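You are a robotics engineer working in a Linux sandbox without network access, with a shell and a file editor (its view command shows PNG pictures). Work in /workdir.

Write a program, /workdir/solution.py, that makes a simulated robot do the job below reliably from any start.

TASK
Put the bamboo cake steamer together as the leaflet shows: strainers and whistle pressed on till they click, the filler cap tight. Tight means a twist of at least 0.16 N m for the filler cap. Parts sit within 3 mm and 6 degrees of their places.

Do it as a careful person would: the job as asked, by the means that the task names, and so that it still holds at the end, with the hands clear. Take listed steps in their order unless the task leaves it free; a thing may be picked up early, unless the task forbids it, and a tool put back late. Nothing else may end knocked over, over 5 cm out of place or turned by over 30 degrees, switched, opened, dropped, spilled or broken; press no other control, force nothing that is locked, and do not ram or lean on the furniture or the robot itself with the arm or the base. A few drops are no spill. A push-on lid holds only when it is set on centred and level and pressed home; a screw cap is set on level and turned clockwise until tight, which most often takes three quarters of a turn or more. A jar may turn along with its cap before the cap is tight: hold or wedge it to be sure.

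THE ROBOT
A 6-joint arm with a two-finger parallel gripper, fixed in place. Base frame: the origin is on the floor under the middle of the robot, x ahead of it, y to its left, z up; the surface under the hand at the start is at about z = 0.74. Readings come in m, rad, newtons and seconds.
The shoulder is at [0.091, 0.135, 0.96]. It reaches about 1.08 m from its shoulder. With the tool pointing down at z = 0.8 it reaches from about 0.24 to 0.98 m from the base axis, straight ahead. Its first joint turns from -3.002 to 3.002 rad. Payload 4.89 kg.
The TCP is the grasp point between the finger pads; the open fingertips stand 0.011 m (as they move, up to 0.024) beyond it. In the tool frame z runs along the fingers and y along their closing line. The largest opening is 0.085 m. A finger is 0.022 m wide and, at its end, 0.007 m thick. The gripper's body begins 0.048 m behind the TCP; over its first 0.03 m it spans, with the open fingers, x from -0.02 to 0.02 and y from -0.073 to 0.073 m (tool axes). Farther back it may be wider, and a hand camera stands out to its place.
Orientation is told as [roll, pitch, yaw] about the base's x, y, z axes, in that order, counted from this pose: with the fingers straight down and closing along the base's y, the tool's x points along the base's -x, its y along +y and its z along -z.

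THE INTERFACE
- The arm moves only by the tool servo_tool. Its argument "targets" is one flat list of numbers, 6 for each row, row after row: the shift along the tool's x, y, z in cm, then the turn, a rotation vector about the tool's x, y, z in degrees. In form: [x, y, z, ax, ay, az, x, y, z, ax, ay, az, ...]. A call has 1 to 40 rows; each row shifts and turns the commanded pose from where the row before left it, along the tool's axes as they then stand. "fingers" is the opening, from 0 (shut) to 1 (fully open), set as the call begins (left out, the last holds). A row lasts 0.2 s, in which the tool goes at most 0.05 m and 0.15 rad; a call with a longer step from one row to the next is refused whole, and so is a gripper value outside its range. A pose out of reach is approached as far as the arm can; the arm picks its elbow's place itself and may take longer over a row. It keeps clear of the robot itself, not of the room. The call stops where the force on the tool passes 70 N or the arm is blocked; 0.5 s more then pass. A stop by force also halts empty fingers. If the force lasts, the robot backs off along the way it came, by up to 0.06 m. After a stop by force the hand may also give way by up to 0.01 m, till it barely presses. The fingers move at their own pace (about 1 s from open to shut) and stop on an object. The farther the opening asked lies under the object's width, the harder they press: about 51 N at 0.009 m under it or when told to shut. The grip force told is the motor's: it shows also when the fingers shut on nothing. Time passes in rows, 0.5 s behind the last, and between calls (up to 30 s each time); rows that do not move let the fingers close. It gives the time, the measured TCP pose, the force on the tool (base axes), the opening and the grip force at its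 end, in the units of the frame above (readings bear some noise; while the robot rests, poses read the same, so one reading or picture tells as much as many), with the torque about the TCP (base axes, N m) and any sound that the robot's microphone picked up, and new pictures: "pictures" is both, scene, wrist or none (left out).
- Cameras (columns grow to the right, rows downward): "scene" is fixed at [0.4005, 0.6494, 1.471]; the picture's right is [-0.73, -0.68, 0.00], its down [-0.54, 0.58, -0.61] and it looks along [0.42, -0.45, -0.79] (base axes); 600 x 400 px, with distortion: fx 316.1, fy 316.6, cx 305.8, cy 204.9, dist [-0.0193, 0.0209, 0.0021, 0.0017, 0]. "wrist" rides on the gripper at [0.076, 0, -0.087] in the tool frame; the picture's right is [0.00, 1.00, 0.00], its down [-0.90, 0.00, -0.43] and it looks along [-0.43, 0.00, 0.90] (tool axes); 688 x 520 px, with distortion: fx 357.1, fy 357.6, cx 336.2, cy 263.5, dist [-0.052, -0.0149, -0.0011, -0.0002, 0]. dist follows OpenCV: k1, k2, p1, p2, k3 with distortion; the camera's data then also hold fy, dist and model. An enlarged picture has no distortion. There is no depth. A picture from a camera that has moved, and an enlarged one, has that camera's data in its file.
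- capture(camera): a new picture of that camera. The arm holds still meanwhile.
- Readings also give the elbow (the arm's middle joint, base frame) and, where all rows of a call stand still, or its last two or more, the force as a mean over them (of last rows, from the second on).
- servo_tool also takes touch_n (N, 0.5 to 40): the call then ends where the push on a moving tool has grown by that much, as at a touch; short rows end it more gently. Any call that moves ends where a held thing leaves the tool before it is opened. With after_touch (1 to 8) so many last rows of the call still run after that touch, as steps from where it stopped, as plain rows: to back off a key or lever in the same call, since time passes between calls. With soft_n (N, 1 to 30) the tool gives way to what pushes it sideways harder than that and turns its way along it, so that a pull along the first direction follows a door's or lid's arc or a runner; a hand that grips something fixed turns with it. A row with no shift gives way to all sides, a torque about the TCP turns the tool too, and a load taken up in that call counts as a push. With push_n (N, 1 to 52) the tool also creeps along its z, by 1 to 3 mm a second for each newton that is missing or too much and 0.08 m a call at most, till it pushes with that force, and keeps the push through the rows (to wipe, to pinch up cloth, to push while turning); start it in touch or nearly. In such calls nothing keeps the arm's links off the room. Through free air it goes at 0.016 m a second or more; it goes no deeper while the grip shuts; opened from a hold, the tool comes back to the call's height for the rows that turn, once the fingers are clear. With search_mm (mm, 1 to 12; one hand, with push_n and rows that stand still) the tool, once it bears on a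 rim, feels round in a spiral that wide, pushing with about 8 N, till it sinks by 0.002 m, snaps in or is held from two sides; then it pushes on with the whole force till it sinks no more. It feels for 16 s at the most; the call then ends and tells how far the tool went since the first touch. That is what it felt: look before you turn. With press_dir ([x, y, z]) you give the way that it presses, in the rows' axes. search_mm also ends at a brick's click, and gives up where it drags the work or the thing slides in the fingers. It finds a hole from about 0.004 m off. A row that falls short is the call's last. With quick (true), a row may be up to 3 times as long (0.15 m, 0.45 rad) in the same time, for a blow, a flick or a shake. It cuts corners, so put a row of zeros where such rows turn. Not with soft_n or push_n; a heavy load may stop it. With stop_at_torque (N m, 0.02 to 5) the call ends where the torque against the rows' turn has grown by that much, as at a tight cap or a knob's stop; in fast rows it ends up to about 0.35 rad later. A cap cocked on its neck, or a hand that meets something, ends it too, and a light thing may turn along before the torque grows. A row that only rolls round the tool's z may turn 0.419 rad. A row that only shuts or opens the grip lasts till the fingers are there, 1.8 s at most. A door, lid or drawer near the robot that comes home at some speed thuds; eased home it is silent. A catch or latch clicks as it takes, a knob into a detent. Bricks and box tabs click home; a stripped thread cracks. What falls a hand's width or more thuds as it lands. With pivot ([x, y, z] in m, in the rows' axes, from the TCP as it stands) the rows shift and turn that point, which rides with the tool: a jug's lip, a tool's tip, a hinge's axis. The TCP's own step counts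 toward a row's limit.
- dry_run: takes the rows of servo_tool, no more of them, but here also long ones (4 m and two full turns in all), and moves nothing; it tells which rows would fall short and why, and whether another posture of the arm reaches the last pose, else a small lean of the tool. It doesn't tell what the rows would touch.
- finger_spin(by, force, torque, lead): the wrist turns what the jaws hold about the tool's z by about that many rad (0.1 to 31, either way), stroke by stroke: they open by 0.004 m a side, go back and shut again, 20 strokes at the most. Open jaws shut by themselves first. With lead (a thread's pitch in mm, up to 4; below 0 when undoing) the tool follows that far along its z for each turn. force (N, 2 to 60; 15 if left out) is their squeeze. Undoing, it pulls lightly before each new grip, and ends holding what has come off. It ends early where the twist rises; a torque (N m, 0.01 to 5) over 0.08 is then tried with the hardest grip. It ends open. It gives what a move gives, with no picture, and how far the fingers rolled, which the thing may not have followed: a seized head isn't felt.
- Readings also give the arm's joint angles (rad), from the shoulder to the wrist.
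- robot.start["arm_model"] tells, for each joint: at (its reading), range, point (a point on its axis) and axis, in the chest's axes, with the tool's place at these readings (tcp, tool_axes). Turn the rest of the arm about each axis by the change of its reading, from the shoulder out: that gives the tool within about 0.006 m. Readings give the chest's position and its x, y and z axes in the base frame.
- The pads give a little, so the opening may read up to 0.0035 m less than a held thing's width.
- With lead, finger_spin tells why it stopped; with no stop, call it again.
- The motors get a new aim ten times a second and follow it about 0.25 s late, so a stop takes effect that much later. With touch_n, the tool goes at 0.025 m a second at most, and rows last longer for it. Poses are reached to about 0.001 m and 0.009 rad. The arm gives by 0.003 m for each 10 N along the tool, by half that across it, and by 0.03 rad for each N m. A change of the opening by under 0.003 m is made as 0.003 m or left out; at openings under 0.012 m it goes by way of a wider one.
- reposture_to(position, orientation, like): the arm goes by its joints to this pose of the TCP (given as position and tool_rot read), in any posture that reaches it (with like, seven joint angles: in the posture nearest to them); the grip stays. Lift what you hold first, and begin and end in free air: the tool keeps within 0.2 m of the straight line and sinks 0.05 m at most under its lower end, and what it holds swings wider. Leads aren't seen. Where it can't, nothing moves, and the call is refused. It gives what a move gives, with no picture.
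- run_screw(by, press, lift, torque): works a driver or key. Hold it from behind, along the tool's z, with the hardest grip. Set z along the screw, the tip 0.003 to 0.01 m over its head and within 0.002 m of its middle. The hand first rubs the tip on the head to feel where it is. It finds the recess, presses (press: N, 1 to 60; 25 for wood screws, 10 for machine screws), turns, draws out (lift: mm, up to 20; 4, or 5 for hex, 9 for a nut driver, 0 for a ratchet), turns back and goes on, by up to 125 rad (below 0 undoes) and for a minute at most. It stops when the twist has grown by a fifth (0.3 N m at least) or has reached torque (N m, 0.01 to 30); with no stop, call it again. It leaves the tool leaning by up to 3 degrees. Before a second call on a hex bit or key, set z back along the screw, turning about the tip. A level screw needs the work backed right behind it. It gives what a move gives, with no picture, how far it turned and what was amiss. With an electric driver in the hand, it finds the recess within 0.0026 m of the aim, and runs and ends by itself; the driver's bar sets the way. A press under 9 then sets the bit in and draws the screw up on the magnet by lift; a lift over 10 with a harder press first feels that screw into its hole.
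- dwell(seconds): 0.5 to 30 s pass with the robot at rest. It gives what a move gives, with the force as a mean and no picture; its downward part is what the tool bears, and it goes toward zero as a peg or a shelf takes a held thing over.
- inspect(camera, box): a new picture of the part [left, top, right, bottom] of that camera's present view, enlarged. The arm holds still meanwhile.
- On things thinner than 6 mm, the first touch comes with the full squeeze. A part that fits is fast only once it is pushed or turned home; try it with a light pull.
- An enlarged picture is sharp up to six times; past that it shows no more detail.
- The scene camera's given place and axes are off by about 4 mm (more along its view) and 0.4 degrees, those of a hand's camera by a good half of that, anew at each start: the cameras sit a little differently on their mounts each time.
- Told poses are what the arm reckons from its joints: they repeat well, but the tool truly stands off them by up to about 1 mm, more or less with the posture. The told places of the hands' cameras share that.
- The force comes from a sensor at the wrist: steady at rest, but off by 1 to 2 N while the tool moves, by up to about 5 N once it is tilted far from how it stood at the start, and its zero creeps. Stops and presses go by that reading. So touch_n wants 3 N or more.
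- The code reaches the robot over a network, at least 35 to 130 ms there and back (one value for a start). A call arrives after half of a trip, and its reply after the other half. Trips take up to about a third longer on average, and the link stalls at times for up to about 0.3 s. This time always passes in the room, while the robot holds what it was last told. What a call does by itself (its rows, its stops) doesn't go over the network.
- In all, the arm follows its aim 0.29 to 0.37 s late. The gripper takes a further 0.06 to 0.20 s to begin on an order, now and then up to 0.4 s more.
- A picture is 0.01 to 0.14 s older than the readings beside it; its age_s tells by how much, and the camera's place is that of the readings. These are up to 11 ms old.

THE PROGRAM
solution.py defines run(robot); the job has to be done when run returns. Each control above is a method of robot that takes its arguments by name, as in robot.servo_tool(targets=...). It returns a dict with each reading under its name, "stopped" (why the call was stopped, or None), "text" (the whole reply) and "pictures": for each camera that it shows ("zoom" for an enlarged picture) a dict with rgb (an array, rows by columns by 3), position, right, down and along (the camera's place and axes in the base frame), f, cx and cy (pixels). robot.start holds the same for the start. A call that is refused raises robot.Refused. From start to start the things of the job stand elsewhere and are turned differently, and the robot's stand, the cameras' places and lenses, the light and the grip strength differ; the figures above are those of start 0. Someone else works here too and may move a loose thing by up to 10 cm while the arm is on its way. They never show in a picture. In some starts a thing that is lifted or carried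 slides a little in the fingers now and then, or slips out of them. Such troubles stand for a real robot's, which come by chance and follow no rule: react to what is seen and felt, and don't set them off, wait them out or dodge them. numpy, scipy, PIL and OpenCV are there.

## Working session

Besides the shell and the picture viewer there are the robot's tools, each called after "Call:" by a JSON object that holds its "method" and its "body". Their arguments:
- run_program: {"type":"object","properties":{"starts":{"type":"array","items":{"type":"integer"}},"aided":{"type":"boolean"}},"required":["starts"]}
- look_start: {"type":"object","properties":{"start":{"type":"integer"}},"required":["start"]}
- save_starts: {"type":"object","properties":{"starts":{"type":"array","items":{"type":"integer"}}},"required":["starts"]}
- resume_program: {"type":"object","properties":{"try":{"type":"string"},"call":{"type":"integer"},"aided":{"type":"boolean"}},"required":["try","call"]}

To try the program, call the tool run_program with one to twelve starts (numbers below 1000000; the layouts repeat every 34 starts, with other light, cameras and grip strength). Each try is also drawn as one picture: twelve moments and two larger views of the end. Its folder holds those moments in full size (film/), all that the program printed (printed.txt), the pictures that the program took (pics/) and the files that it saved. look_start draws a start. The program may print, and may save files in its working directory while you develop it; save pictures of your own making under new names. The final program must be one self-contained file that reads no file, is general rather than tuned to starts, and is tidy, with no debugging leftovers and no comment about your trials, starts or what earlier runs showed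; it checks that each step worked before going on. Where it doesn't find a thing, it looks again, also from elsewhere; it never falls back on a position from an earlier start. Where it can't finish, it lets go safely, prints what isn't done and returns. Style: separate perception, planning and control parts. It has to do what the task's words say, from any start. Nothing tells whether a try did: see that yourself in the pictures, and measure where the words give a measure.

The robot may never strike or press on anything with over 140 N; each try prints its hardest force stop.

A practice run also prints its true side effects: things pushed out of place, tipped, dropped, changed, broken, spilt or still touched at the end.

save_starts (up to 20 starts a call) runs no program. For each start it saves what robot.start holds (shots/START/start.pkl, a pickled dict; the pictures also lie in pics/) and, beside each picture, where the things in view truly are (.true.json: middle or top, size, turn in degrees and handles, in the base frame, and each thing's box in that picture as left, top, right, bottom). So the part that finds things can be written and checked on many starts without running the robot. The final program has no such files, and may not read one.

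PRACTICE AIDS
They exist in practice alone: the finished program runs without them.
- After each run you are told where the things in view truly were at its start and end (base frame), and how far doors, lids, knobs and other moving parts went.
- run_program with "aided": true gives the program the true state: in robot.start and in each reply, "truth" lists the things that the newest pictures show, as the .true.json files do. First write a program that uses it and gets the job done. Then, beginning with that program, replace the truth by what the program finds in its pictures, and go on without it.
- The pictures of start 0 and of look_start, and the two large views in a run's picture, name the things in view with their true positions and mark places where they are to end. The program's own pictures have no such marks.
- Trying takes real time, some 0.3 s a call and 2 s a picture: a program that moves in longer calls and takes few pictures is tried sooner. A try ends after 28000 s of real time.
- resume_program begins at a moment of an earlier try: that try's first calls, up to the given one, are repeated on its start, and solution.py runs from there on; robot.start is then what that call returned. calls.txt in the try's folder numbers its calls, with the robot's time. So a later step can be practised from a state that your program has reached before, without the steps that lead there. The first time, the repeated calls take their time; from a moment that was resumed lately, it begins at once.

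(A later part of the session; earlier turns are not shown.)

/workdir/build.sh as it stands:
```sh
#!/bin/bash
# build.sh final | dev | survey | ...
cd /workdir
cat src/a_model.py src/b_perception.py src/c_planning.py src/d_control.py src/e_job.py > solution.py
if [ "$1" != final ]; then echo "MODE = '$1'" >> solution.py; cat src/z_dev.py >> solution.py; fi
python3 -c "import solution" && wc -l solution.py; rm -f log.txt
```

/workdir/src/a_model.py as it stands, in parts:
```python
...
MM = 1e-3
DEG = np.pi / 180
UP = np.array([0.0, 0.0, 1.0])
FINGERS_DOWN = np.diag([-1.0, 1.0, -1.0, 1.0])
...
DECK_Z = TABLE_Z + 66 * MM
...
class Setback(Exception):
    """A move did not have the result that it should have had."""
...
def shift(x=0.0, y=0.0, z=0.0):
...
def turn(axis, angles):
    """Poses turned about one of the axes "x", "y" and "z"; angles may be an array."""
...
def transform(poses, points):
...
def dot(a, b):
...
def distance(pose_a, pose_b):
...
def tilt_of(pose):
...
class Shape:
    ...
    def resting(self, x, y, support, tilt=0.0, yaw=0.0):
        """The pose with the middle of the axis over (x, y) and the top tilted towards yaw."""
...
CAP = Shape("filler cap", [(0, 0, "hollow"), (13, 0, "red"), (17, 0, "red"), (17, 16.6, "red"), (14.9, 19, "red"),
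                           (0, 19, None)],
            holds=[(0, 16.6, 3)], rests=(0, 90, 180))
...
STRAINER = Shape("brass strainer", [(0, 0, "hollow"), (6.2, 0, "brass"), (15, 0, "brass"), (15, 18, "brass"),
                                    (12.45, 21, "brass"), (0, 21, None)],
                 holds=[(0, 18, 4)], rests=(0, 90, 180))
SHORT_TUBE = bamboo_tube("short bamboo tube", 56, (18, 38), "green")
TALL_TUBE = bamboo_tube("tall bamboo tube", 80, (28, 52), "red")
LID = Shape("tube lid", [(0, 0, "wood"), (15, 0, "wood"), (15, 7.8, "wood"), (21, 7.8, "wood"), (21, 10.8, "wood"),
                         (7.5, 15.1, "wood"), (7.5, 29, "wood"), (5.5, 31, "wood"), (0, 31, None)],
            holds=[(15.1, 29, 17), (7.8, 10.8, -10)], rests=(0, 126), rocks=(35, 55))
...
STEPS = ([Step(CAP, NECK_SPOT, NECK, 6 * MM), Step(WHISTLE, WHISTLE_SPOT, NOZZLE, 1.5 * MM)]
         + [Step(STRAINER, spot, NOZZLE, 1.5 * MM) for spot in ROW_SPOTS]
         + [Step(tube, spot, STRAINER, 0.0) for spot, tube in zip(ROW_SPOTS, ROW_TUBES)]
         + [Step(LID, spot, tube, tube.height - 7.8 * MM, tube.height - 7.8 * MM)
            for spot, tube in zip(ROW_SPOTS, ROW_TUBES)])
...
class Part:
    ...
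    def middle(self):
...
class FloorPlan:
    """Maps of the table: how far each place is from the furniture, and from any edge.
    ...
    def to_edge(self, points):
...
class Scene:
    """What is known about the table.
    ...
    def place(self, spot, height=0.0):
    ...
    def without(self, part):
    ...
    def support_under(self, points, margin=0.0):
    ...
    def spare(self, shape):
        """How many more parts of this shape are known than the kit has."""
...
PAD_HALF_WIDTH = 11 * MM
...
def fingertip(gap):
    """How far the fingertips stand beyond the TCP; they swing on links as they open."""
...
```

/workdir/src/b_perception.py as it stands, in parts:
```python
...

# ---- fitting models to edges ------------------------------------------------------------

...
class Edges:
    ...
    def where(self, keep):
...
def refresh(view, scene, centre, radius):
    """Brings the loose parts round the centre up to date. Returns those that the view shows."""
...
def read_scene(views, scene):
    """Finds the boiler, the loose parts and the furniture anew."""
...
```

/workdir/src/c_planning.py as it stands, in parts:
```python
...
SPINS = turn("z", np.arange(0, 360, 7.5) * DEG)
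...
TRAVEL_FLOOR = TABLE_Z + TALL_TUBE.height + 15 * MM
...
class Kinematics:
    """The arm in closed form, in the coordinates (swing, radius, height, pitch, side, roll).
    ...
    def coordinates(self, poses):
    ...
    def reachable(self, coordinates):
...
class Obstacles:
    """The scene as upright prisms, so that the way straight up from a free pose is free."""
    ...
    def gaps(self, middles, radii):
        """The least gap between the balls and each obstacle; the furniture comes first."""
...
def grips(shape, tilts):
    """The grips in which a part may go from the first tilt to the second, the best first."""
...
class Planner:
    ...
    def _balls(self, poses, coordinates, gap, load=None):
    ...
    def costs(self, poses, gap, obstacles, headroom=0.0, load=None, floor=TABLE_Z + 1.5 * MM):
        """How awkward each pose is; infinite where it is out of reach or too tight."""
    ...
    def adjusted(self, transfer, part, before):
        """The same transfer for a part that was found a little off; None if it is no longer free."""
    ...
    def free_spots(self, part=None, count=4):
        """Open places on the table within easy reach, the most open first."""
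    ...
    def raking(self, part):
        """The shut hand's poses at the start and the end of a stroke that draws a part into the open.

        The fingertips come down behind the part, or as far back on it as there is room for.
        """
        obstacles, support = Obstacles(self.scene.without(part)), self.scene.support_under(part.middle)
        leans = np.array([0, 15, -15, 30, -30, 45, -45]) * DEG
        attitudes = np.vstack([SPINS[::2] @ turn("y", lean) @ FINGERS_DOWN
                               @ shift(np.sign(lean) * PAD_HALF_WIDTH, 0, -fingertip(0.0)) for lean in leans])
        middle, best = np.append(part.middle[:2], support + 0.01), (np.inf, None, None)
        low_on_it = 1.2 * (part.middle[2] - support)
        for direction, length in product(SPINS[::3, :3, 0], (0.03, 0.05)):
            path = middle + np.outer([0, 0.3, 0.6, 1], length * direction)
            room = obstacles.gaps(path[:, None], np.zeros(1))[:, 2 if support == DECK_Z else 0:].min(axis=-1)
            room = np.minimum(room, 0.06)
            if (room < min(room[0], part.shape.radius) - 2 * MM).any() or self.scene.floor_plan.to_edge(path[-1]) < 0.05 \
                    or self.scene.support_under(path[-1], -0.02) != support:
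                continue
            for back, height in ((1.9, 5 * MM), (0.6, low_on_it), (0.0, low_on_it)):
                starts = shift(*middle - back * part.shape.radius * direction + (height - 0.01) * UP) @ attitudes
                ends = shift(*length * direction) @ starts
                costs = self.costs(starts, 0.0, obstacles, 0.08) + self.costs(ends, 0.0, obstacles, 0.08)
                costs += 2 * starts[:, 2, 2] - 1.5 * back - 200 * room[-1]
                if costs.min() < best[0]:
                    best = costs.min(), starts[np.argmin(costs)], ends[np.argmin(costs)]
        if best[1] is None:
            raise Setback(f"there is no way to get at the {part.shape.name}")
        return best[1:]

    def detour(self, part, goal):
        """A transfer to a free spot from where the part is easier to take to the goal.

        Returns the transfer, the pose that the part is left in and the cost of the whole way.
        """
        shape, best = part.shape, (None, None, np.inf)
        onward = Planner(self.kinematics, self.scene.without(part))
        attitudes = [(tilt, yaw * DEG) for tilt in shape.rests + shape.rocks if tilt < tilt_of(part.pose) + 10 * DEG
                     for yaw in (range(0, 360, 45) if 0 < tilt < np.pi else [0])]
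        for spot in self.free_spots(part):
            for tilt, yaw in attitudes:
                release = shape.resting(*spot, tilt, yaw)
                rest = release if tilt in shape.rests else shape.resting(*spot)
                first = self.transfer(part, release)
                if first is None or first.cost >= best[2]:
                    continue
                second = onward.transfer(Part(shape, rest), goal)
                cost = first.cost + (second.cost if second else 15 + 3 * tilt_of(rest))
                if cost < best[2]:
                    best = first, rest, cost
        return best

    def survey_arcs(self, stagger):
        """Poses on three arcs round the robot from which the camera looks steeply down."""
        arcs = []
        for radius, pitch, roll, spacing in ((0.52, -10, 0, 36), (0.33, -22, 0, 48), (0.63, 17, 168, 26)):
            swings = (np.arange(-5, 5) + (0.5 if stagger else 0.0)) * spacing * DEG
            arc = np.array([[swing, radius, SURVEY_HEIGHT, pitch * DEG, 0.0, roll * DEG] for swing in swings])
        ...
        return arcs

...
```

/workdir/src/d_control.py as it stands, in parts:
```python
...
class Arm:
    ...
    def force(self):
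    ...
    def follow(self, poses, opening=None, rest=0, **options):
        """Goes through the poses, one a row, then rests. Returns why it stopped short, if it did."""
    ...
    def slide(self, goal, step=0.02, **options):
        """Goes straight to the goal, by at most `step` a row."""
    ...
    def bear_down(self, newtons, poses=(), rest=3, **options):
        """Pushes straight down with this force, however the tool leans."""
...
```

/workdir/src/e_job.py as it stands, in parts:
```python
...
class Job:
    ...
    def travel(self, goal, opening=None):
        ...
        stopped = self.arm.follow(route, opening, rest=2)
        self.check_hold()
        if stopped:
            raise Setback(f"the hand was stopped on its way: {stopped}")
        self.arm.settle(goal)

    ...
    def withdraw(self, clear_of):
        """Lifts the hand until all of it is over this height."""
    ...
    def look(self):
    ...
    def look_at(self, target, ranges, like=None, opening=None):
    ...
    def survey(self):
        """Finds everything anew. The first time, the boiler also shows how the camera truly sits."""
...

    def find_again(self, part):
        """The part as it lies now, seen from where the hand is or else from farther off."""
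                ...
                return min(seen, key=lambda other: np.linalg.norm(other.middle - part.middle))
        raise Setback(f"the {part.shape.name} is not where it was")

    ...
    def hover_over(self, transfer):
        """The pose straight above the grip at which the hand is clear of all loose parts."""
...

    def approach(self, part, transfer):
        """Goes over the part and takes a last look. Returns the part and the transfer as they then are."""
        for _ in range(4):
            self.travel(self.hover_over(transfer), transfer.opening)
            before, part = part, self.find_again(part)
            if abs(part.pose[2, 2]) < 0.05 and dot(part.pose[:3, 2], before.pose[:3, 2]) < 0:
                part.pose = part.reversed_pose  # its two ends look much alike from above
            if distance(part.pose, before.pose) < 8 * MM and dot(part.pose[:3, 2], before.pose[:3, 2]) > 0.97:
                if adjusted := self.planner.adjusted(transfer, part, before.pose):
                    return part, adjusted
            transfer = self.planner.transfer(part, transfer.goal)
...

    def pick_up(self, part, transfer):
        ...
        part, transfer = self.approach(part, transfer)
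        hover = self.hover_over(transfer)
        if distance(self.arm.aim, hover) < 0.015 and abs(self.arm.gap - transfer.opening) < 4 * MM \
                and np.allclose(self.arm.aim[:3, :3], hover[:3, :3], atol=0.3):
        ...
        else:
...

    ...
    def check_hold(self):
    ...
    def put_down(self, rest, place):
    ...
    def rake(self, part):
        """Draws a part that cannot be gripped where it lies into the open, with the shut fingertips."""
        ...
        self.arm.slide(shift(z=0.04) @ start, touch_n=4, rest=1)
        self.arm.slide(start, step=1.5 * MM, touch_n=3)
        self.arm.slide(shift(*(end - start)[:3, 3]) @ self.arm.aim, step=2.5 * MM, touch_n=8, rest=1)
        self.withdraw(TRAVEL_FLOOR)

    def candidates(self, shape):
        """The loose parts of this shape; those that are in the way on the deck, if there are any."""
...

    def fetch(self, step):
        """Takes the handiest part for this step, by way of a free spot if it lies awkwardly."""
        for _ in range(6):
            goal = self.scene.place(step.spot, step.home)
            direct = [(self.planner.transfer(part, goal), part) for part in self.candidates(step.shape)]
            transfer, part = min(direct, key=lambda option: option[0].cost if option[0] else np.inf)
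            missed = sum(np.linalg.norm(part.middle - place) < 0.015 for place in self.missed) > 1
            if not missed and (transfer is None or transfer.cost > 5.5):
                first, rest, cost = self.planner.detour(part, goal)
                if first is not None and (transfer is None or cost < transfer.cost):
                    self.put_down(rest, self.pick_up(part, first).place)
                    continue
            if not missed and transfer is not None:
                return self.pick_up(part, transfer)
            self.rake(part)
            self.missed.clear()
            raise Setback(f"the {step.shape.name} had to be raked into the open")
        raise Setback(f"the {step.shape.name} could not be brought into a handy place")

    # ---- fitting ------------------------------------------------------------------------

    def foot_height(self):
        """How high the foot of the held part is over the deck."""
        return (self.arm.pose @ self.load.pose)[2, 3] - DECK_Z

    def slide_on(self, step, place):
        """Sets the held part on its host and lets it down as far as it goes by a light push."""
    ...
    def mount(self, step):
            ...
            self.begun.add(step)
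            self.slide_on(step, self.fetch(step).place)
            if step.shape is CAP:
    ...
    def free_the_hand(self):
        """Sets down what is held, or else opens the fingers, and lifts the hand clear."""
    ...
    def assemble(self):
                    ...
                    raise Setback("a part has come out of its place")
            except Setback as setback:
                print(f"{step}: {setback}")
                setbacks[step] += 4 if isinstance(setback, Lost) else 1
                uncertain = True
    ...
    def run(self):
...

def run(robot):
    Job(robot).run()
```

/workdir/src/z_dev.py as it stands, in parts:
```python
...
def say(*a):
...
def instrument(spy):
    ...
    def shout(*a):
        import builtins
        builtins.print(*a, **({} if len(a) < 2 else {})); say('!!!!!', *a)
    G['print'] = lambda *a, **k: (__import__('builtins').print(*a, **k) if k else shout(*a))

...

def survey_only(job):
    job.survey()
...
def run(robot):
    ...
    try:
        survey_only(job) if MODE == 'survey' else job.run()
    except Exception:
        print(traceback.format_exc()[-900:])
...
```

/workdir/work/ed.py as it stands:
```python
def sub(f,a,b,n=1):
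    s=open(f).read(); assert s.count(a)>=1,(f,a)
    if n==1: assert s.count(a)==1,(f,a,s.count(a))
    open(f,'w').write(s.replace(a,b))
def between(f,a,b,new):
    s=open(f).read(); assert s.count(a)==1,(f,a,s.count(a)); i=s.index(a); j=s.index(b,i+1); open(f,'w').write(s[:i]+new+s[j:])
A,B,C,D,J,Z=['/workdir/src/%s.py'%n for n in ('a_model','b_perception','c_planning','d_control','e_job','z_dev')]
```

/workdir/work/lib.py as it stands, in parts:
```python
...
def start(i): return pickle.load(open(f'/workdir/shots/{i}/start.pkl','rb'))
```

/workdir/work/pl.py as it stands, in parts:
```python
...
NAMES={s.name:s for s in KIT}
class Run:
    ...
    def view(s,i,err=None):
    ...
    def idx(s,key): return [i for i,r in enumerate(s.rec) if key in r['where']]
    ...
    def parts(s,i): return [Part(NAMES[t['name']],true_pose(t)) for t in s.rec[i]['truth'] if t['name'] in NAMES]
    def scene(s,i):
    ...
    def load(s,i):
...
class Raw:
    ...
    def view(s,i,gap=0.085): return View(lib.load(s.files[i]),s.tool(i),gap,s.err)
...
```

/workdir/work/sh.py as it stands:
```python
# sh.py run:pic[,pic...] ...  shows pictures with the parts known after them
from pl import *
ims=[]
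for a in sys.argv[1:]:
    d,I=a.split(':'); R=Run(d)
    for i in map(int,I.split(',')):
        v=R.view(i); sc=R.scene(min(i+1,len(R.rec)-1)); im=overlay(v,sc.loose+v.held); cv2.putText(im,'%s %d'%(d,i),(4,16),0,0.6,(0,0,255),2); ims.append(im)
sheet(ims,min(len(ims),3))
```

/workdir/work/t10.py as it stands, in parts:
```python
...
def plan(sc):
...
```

```bash
cd /workdir/runs; for s in 26 29 32 33; do echo == $s; grep -n -E "SCENE|!!!!!" 014_start$s/log.txt | tail -12 | cut -c1-210; grep -B1 SCENE 014_start$s/log.txt | grep PIC | awk '{printf "%s ",$3}'; echo; done
```

```text
== 26
1115:!!!!! tube lid 3: there is no way to grip the tube lid
1152:   SCENE 10 missing ['tube lid'] boiler [ 0.656 -0.253] leaflet | 
1167:   SCENE 16 missing ['tube lid'] boiler [ 0.6567 -0.2527] leaflet | tube lid [0.286 0.002] t0 e10.4 WRONG(tube lid t127)
1173:!!!!! tube lid 3: there is no way to grip the tube lid
1204:   SCENE 9 missing ['tube lid'] boiler [ 0.656  -0.2513] leaflet | 
1223:   SCENE 15 missing ['tube lid'] boiler [ 0.656 -0.253] leaflet | tube lid [0.287 0.   ] t0 e8.6 WRONG(tube lid t127)
1229:!!!!! tube lid 3: there is no way to grip the tube lid
1264:   SCENE 10 missing ['tube lid'] boiler [ 0.656  -0.2527] leaflet | 
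1279:   SCENE 16 missing ['tube lid'] boiler [ 0.6567 -0.2523] leaflet | tube lid [0.287 0.003] t0 e10.8 WRONG(tube lid t127)
1285:!!!!! tube lid 3: there is no way to grip the tube lid
1290:!!!!! Not done: tube lid 3, tube lid 4
1291:!!!!! calls 1105 pics 238 real 2332 cpu 449
8 25 41 66 77 89 107 125 146 152 164 170 180 186 197 203 213 219 230 236 
== 29
192:   SCENE 8 missing [] boiler [0.655 0.496] leaflet | tube lid [0.707 0.27 ] t0 e1.4; filler cap [ 0.656 -0.025] t0 e1.4 WRONG(filler cap t180); tall bamboo tube [0.717 0.121] t0 e1.9; brass strainer [0.778 
240:!!!!! filler cap: the filler cap does not slide on
273:   SCENE 8 missing [] boiler [0.658 0.493] leaflet | steam whistle [0.484 0.334] t97 e1.1; tube lid [0.484 0.2  ] t0 e1.6; brass strainer [0.532 0.419] t0 e2.3; filler cap [0.542 0.024] t0 e1.8 WRONG(filler
319:!!!!! filler cap: the filler cap does not slide on
350:   SCENE 8 missing [] boiler [0.655 0.496] leaflet | filler cap [0.597 0.021] t0 e0.8 WRONG(filler cap t180); tube lid [0.708 0.271] t0 e1.9; brass strainer [0.779 0.298] t0 e2.1; tall bamboo tube [0.779 0.
399:!!!!! filler cap: the filler cap does not slide on
434:   SCENE 8 missing [] boiler [0.657 0.493] leaflet | brass strainer [0.532 0.419] t0 e1.7; filler cap [0.6   0.022] t0 e1.6 WRONG(filler cap t180); tube lid [0.707 0.271] t0 e1.6; brass strainer [0.778 0.29
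484:!!!!! filler cap: the filler cap does not slide on
524:   SCENE 8 missing [] boiler [0.6553 0.496 ] leaflet | filler cap [0.6   0.021] t0 e0.8 WRONG(filler cap t180); tube lid [0.706 0.271] t0 e2.4; brass strainer [0.778 0.298] t0 e2.1; tall bamboo tube [0.778 
572:!!!!! filler cap: the filler cap does not slide on
583:!!!!! Not done: filler cap, steam whistle, brass strainer 1, brass strainer 2, brass strainer 3, brass strainer 4, short bamboo tube 1, short bamboo tube 2, tall bamboo tube 3, tall bamboo tube 4, tube lid 
584:!!!!! calls 508 pics 95 real 1511 cpu 156
7 22 37 50 63 76 89 
== 32
187:   SCENE 8 missing [] boiler [0.664 0.489] leaflet | filler cap [0.66 0.  ] t0 e0.7 WRONG(filler cap t180); tube lid [0.445 0.277] t0 e1.2; tube lid [0.434 0.532] t0 e1.3; brass strainer [0.522 0.399] t0 e1
227:!!!!! filler cap: the filler cap does not slide on
262:   SCENE 8 missing [] boiler [0.6643 0.4907] leaflet | brass strainer [0.558 0.163] t0 e1.0; filler cap [0.677 0.02 ] t0 e1.2 WRONG(filler cap t180); short bamboo tube [0.802 0.418] t0 e1.6; brass strainer 
314:!!!!! filler cap: the filler cap does not slide on
341:   SCENE 8 missing [] boiler [0.6643 0.4897] leaflet | brass strainer [0.557 0.162] t0 e0.7; filler cap [0.638 0.   ] t0 e0.8 WRONG(filler cap t180); tube lid [0.445 0.277] t0 e1.5; tube lid [0.435 0.532] t
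389:!!!!! filler cap: the filler cap does not slide on
420:   SCENE 8 missing [] boiler [0.665 0.49 ] leaflet | brass strainer [0.557 0.162] t0 e0.6; filler cap [ 0.638 -0.   ] t0 e0.8 WRONG(filler cap t180); brass strainer [0.522 0.4  ] t0 e1.7; tube lid [0.445 0.
466:!!!!! filler cap: the filler cap does not slide on
499:   SCENE 8 missing [] boiler [0.6647 0.4893] leaflet | brass strainer [0.557 0.162] t0 e0.7; filler cap [ 0.638 -0.002] t0 e0.6 WRONG(filler cap t180); tube lid [0.445 0.277] t0 e1.4; tube lid [0.435 0.532]
547:!!!!! filler cap: the filler cap does not slide on
560:!!!!! Not done: filler cap, steam whistle, brass strainer 1, brass strainer 2, brass strainer 3, brass strainer 4, short bamboo tube 1, short bamboo tube 2, tall bamboo tube 3, tall bamboo tube 4, tube lid 
561:!!!!! calls 487 pics 93 real 1449 cpu 142
7 22 35 48 61 74 87 
== 33
61:!!!!! filler cap: the filler cap has slipped out of the fingers
97:   SCENE 9 missing [] boiler [0.7292 0.3342] leaflet | tube lid [0.488 0.489] t0 e0.9; brass strainer [0.718 0.121] t0 e0.7; steam whistle [0.788 0.078] t97 e0.2; tall bamboo tube [0.504 0.712] t0 e1.0; shor
107:!!!!! filler cap: the filler cap can no longer be gripped
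139:   SCENE 8 missing [] boiler [0.7297 0.335 ] NOLEAFLET | short bamboo tube [0.595 0.559] t0 e1.0; tube lid [0.487 0.488] t0 e0.9; brass strainer [0.407 0.422] t0 e0.6; steam whistle [0.788 0.078] t97 e0.3; 
159:!!!!! filler cap: the filler cap cannot be set down as it is held
160:!!!!! filler cap: there is no place to set the filler cap down
161:!!!!! filler cap: there is no place to set the filler cap down
162:!!!!! filler cap: there is no place to set the filler cap down
163:!!!!! filler cap: there is no place to set the filler cap down
164:!!!!! While clearing the hand: there is no place to set the filler cap down
165:!!!!! Not done: filler cap, steam whistle, brass strainer 1, brass strainer 2, brass strainer 3, brass strainer 4, short bamboo tube 1, short bamboo tube 2, tall bamboo tube 3, tall bamboo tube 4, tube lid 
166:!!!!! calls 141 pics 37 real 355 cpu 75
7 23 33 
```

```bash
cd /workdir/work; python3 t9.py 014_start26:186:16 014_start29:89:8 014_start32:87:8 014_start33:33:8; python3 sh.py 014_start26:184,185,186 014_start33:24,35,36; python3 dr.py 012 | cut -c1-200
```

```text
014_start26 14s missing [] []
   tube lid [ 0.2919 -0.0033  0.7542] 126 | tube lid 127 e2.9 direct None detour 3.8 rake [-0.0235  0.0416 -0.0037] [ 0.0115 -0.0277] 150 0.2s
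   tube lid [ 0.6455 -0.2566  0.8202] 126 | tube lid 126 e0.7 direct None detour inf there is no way to get at the tube lid
014_start29 11s missing [] []
   filler cap [0.6004 0.0205 0.7495] 0 | filler cap 180 e0.8 direct 2.8 detour 3.4 rake [ 0.0124 -0.0298 -0.0045] [-0.0115  0.0277] 180 0.8s
   steam whistle [0.4852 0.3335 0.7509] 97 | steam whistle 97 e0.6 direct 3.7 detour 3.6 rake [-0.0161  0.0161 -0.0059] [ 0.0212 -0.0212] 180 0.8s
014_start32 11s missing [] []
   filler cap [ 0.6381 -0.0017  0.7495] 180 | filler cap 180 e0.6 direct None detour 6.3 rake [ 0.0228 -0.0228 -0.0045] [-0.0212  0.0212] 180 0.8s
   steam whistle [0.7927 0.5488 0.7509] 97 | steam whistle 97 e1.7 direct None detour 9.6 rake [ 0.0019  0.0211 -0.003 ] [ 0.0115 -0.0277] 165 0.4s
014_start33 9s missing [] []
   steam whistle [0.7882 0.078  0.7509] 97 | steam whistle 97 e0.3 direct 4.2 detour 3.8 rake [ 0.0092  0.0281 -0.003 ] [ 0.   -0.05] 165 0.6s
   filler cap [0.7595 0.4173 0.8155] 0 | filler cap 158 e5.0 direct 4.2 detour 4.8 rake [-0.002  -0.0019  0.0047] [-0.0354  0.0354] 165 0.4s
16 
17 
18 *whist t97 z11 d5
19 *tall  t90 z21 d6
20 
21 
22 
23 
24 
25 
```

View /workdir/work/a.png

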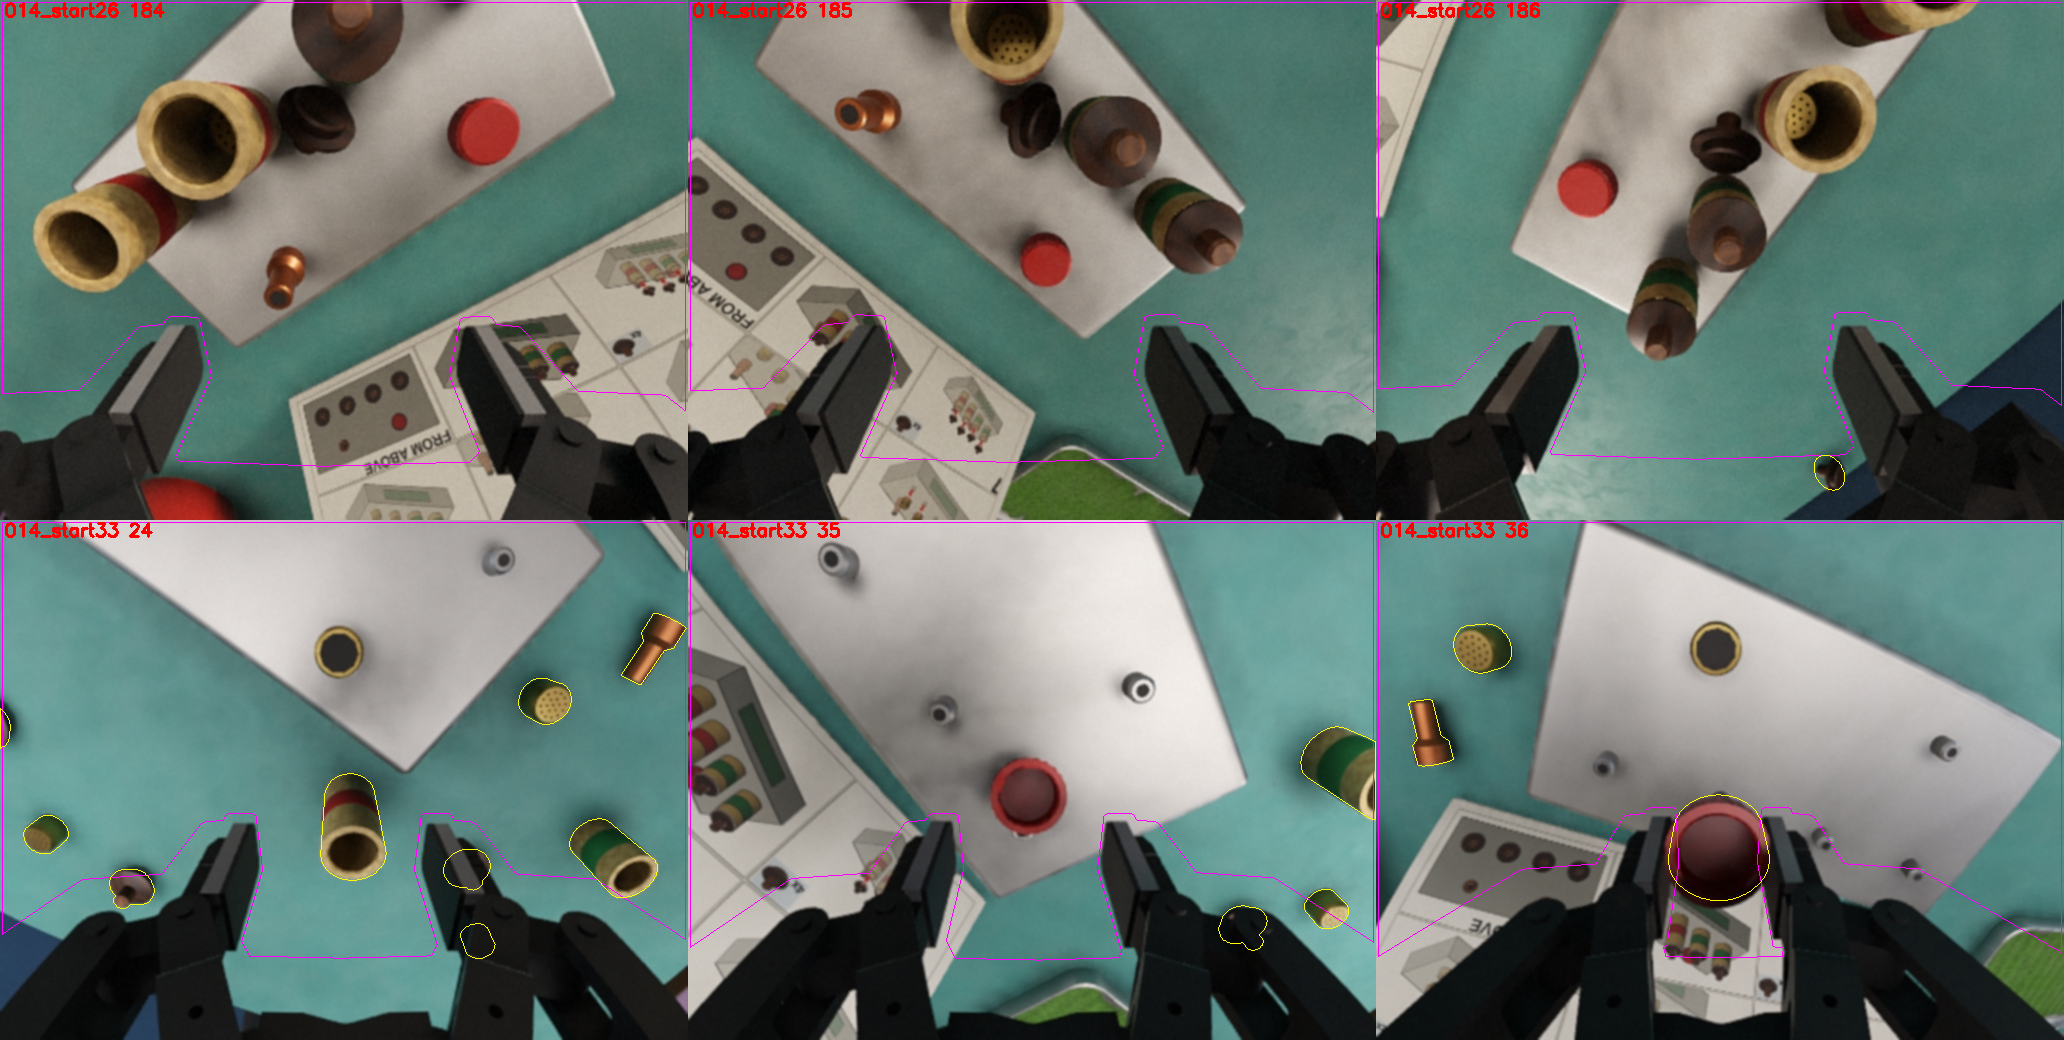

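```bash
cd /workdir/work; cat > t13.py <<'EOF'
from pl import *
R=Run('014_start26'); sc=Scene(); first=[i for i in R.idx('survey') if i<R.idx('find_again')[0]]; read_scene([R.view(i) for i in first],sc)
sc.mounted=R.scene(186).mounted; read_scene([R.view(i) for i in range(171,187)],sc)
pickle.dump((sc.boiler,sc.floor_plan.furniture,sc.floor_plan._to_edge>0,sc.floor_plan.leaflet,[(p.shape.name,p.pose) for p in sc.loose]),open('sc26.pkl','wb'))
EOF
python3 t13.py; cat > t14.py <<'EOF'
from pl import *
b,f,t,l,loose=pickle.load(open('sc26.pkl','rb'))
sc=Scene(b,FloorPlan(t,f,l,True),[Part(NAMES[n],p) for n,p in loose],STEPS[:12])
pl=Planner(Kinematics(lib.start(26)),sc); part=max(sc.loose,key=lambda p:p.middle[2])
print('on deck at',(np.linalg.inv(b)@np.append(part.middle,1))*1e3, 'axis',b[:3,:3].T@part.pose[:3,2])
ob=Obstacles(sc.without(part))
for lean in (0,15,30,45):
  for sgn in (1,-1):
    A=SPINS[::2]@turn('y',sgn*lean*DEG)@FINGERS_DOWN@shift(np.sign(sgn*lean)*PAD_HALF_WIDTH,0,-fingertip(0.0))
    P=shift(*part.middle[:2],DECK_Z+0.017)@A; c=pl.kinematics.coordinates(P); m,r=pl._balls(P,c,0.0); g=ob.gaps(m,r); ok=pl.kinematics.reachable(c)
    i=np.argmax(np.where(ok,g.min(-1),-1)); print(lean*sgn,ok.sum(),g[i].min()*1e3,g[i].argmin(),np.isfinite(pl.costs(P,0.0,ob,0.08)).sum())
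EOF
python3 t14.py
```

```text
on deck at [   3.1051  -10.5978   14.2268 1000.    ] axis [ 0.7307  0.3473 -0.5878]
0 23 -2.8230598009196908 20 0
0 23 -2.8230598009196908 20 0
15 23 -1.8806521436554349 19 0
-15 22 -1.8806521436554349 19 0
30 23 -0.8365587613303922 20 0
-30 22 -0.8365587613303922 20 0
45 23 2.878201390780075 20 0
-45 22 2.878201390780075 20 0
```

```bash
cd /workdir/work; cat > e6.py <<'EOF'
from ed import *
between(C,"        middle, best = np.append(part.middle[:2], support + 0.01)","    def detour(",'''        middle, best = np.append(part.middle[:2], support + 0.01), (np.inf, None, None)
        low_on_it = 1.2 * (part.middle[2] - support)
        for direction, length in product(SPINS[::3, :3, 0], (0.03, 0.05)):
            path = middle + np.outer([0, 0.3, 0.6, 1], length * direction)
            room = obstacles.gaps(path[:, None], np.zeros(1))[:, 2 if support == DECK_Z else 0:].min(axis=-1)
            room = np.minimum(room, 0.06)
            falls = self.scene.floor_plan.to_edge(path[-1]) < 0.05 or self.scene.support_under(path[-1], -0.02) != support
            if falls or (room < min(room[0], part.shape.radius) - 2 * MM).any():
                continue
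            for back, height in ((1.9, 5 * MM), (0.6, low_on_it), (0.0, low_on_it), (-0.35, low_on_it)):
                starts = shift(*middle - back * part.shape.radius * direction + (height - 0.01) * UP) @ attitudes
                ends = shift(*length * direction) @ starts
                costs = self.costs(starts, 0.0, obstacles, 0.08) + self.costs(ends, 0.0, obstacles, 0.08)
                costs += 2 * starts[:, 2, 2] - 1.5 * back - 200 * room[-1]
                if costs.min() < best[0]:
                    best = costs.min(), starts[np.argmin(costs)], ends[np.argmin(costs)]
        if best[1] is None:
            raise Setback(f"there is no way to get at the {part.shape.name}")
        return best[1:]

''')
sub(C,"""            falls = self.scene.floor_plan.to_edge(path[-1]) < 0.05 or self.scene.support_under(path[-1], -0.02) != support
            if falls or (room""","""            stays = self.scene.support_under(path[-1], -0.02) == support and plan.to_edge(path[-1]) > 0.05
            if not stays or (room""")
sub(C,"        low_on_it = 1.2 * (part.middle[2] - support)\n","        low_on_it, plan = 1.2 * (part.middle[2] - support), self.scene.floor_plan\n")
sub(C,"    def survey_arcs(",'''    def next_move(self, parts, goal):
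        """The handiest of the parts, how to move it next, and where that leaves it if not at the goal.

        There is no transfer if none of them can be gripped.
        """
        options = sorted(((part, self.transfer(part, goal)) for part in parts),
                         key=lambda option: option[1].cost if option[1] else np.inf)
        for part, direct in options:
            if direct is None or direct.cost > 5.5:
                first, rest, cost = self.detour(part, goal)
                if first is not None and (direct is None or cost < direct.cost):
                    return part, first, rest
            if direct is not None:
                return part, direct, None
        return parts[0], None, None

    def survey_arcs(''')
between(J,"    def find_again(self, part):","        raise Setback(f\"the {part.shape.name} is not where it was\")",'''    def find_again(self, part, from_here=True):
        """The part as it lies now, seen from where the hand is or else from farther off."""
        for ranges, radius in [(None, 0.13)] * from_here + [((0.24, 0.3, 0.36), 0.15), ((0.4, 0.34), 0.22)]:
            view = self.look_at(part.middle, ranges, opening=0.07) if ranges else self.look()
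            seen = [other for other in refresh(view, self.scene, part.middle, radius) if other.shape is part.shape]
            unchanged = [other for other in seen if np.linalg.norm(other.middle - part.middle) < 0.02]
            if unchanged or (seen and self.scene.spare(part.shape) >= 0 and part not in self.scene.loose):
                found = min(seen, key=lambda other: np.linalg.norm(other.middle - part.middle))
                if abs(found.pose[2, 2]) < 0.05 and dot(found.pose[:3, 2], part.pose[:3, 2]) < 0:
                    found.pose = found.reversed_pose  # its two ends look much alike from above
                return found
''')
between(J,"    def approach(self, part, transfer):","        hover = self.hover_over(transfer)\n        if distance(self.arm.aim",'''    def approach(self, part, transfer):
        """Goes over the part for a last look. Returns the part, and the transfer if that still holds."""
        self.travel(self.hover_over(transfer), transfer.opening)
        found = self.find_again(part)
        same = distance(found.pose, part.pose) < 8 * MM and dot(found.pose[:3, 2], part.pose[:3, 2]) > 0.97
        return found, self.planner.adjusted(transfer, found, part.pose) if same else None

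    def pick_up(self, part, transfer):
        self.missed.append(part.middle)
''')
sub(J,"""        self.check_hold()
        return transfer

    def holding""","""        self.check_hold()

    def holding""")
between(J,"        self.arm.slide(start, step=1.5 * MM, touch_n=3)\n","    def candidates",'''        on_top = self.arm.slide(start, step=1.5 * MM, touch_n=3)
        for step in np.tile((end - start)[:3, 3] / 16, (4, 1)):
            poses = [shift(*count * step) @ self.arm.aim for count in range(1, 5)]
            stopped = self.arm.bear_down(4, poses, rest=0) if on_top else self.arm.follow(poses, touch_n=8)
            if stopped or np.linalg.norm(self.arm.force[:2]) > 8:
                break
        self.withdraw(TRAVEL_FLOOR)

''')
between(J,"    def fetch(self, step):","    # ---- fitting",'''    def fetch(self, step):
        """Takes the handiest part for this step, by way of a free spot if it lies awkwardly.

        Returns the tool's pose at which the part will be in its place.
        """
        examined = None
        for _ in range(12):
            goal = self.scene.place(step.spot, step.home)
            part, transfer, rest = self.planner.next_move(self.candidates(step.shape), goal)
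            if transfer and sum(np.linalg.norm(part.middle - place) < 0.015 for place in self.missed) < 2:
                part, transfer = self.approach(part, transfer)
                if transfer:
                    self.pick_up(part, transfer)
                    if rest is None:
                        return transfer.place
                    self.put_down(rest, transfer.place)
            elif part is not examined:
                examined = self.find_again(part, from_here=False)
            else:
                self.missed.clear()
                self.rake(part)
                raise Setback(f"the {step.shape.name} had to be raked into the open")
        raise Setback(f"the {step.shape.name} could not be brought into a handy place")

''')
sub(J,"self.slide_on(step, self.fetch(step).place)","self.slide_on(step, self.fetch(step))")
sub(J,"""            except Setback as setback:
                print(f"{step}: {setback}")
""","""            except Exception as setback:  # whatever went wrong, the way on is to look again
                print(f"{step}: {setback}")
""")
sub(J,"""        except Setback as setback:
            print(f"While clearing""","""        except Exception as setback:
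            print(f"While clearing""")
# dev
sub(Z,"""        builtins.print(*a, **({} if len(a) < 2 else {})); say('!!!!!', *a)
""","""        builtins.print(*a); say('!!!!!', *a)
        e = sys.exc_info()[1]
        if e is not None and not isinstance(e, Setback): builtins.print('CRASH', traceback.format_exc()[-700:]); say(traceback.format_exc())
""")
between(Z,"def survey_only(job):","def run(robot):",'''def scatter(job, spy):
    """lays parts out in odd attitudes before the job"""
    import random
    rnd = random.Random(int(abs(spy.start['position'][0]) * 1e4 + spy.start['pictures']['wrist']['rgb'].sum()))
    job.survey()
    wanted = [(CAP, rnd.choice([(90, 180), (90, 180), (90,)])), (STRAINER, (90, 180)), (STRAINER, (90,)), (LID, (55, 105)), (rnd.choice([SHORT_TUBE, TALL_TUBE]), (90,))]
    for shape, tilts in wanted:
        try:
            part = rnd.choice([p for p in job.scene.loose if p.shape is shape and tilt_of(p.pose) < 0.1])
            for tilt in tilts[-1:] if shape is LID else tilts:
                for _ in range(40):
                    spot = rnd.choice(job.planner.free_spots(part, 12))
                    rest = shape.resting(*spot + (5 * MM * UP if shape is LID else 0), tilt * DEG, rnd.uniform(0, 6.28))
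                    if (tr := job.planner.transfer(part, rest)) and tr.cost < 12: break
                if not tr: raise Setback('no way')
                part, tr = job.approach(part, tr)
                job.pick_up(part, tr); job.put_down(rest, tr.place); part = job.scene.loose[-1]
            say('!!!!! LAID', shape.name, tilts, part.middle)
        except Exception as e:
            say('!!!!! NOT LAID', shape.name, repr(e)); job.free_the_hand(); job.survey()
    job.survey()

''')
sub(Z,"        survey_only(job) if MODE == 'survey' else job.run()\n","        if MODE == 'scatter': scatter(job, spy)\n        job.run()\n")
EOF
python3 e6.py; cd ..; ./build.sh scatter; cd work; cat > t14.py <<'EOF'
from pl import *
b,f,t,l,loose=pickle.load(open('sc26.pkl','rb'))
sc=Scene(b,FloorPlan(t,f,l,True),[Part(NAMES[n],p) for n,p in loose],STEPS[:12])
pl=Planner(Kinematics(lib.start(26)),sc); part=max(sc.loose,key=lambda p:p.middle[2])
s,e=pl.raking(part); print((transform(s,fingertip(0)*UP[None])[0]-part.middle),(e-s)[:2,3],round(tilt_of(s)/DEG))
for tilt in (85,95,105,115): print(tilt,[(round(g.cost,1),round(g.width*1e3)) for g in grips(LID,(0.0,round(tilt*DEG,2)))])
print([(round(g.cost,1),round(g.width*1e3)) for g in grips(LID,(round(126*DEG,2),round(55*DEG,2)))])
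print([(round(g.cost,1),round(g.width*1e3)) for g in grips(LID,(round(126*DEG,2),round(35*DEG,2)))])
EOF
python3 t14.py
```

```text
2075 solution.py
[-0.0002 -0.002   0.0106] [0.05 0.  ] 135
85 [(np.float64(1.8), 15), (np.float64(1.8), 15), (np.float64(2.0), 15), (np.float64(2.0), 15), (np.float64(2.1), 15), (np.float64(2.1), 15), (np.float64(2.3), 15), (np.float64(2.3), 15), (np.float64(2.5), 15), (np.float64(2.5), 15), (np.float64(2.7), 15), (np.float64(2.7), 15), (np.float64(2.9), 15), (np.float64(2.9), 15), (np.float64(3.0), 15), (np.float64(3.0), 15)]
95 [(np.float64(2.1), 15), (np.float64(2.1), 15), (np.float64(2.3), 15), (np.float64(2.3), 15), (np.float64(2.5), 15), (np.float64(2.5), 15), (np.float64(2.7), 15), (np.float64(2.7), 15), (np.float64(2.9), 15), (np.float64(2.9), 15), (np.float64(3.1), 15), (np.float64(3.1), 15)]
105 [(np.float64(2.5), 15), (np.float64(2.5), 15), (np.float64(2.9), 15), (np.float64(2.9), 15), (np.float64(3.2), 15), (np.float64(3.2), 15), (np.float64(3.5), 15), (np.float64(3.5), 15)]
115 []
[(np.float64(2.6), 42), (np.float64(2.6), 42), (np.float64(2.8), 42), (np.float64(2.8), 42), (np.float64(2.9), 42), (np.float64(2.9), 42), (np.float64(3.1), 42), (np.float64(3.1), 42), (np.float64(3.3), 42), (np.float64(3.3), 42), (np.float64(3.5), 42), (np.float64(3.5), 42), (np.float64(3.6), 42), (np.float64(3.6), 42), (np.float64(3.8), 42), (np.float64(3.8), 42), (np.float64(4.0), 42), (np.float64(4.0), 42), (np.float64(4.2), 42), (np.float64(4.2), 42)]
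[(np.float64(3.3), 42), (np.float64(3.3), 42), (np.float64(3.5), 42), (np.float64(3.5), 42), (np.float64(3.6), 42), (np.float64(3.6), 42), (np.float64(3.8), 42), (np.float64(3.8), 42), (np.float64(4.0), 42), (np.float64(4.0), 42), (np.float64(4.2), 42), (np.float64(4.2), 42)]
```

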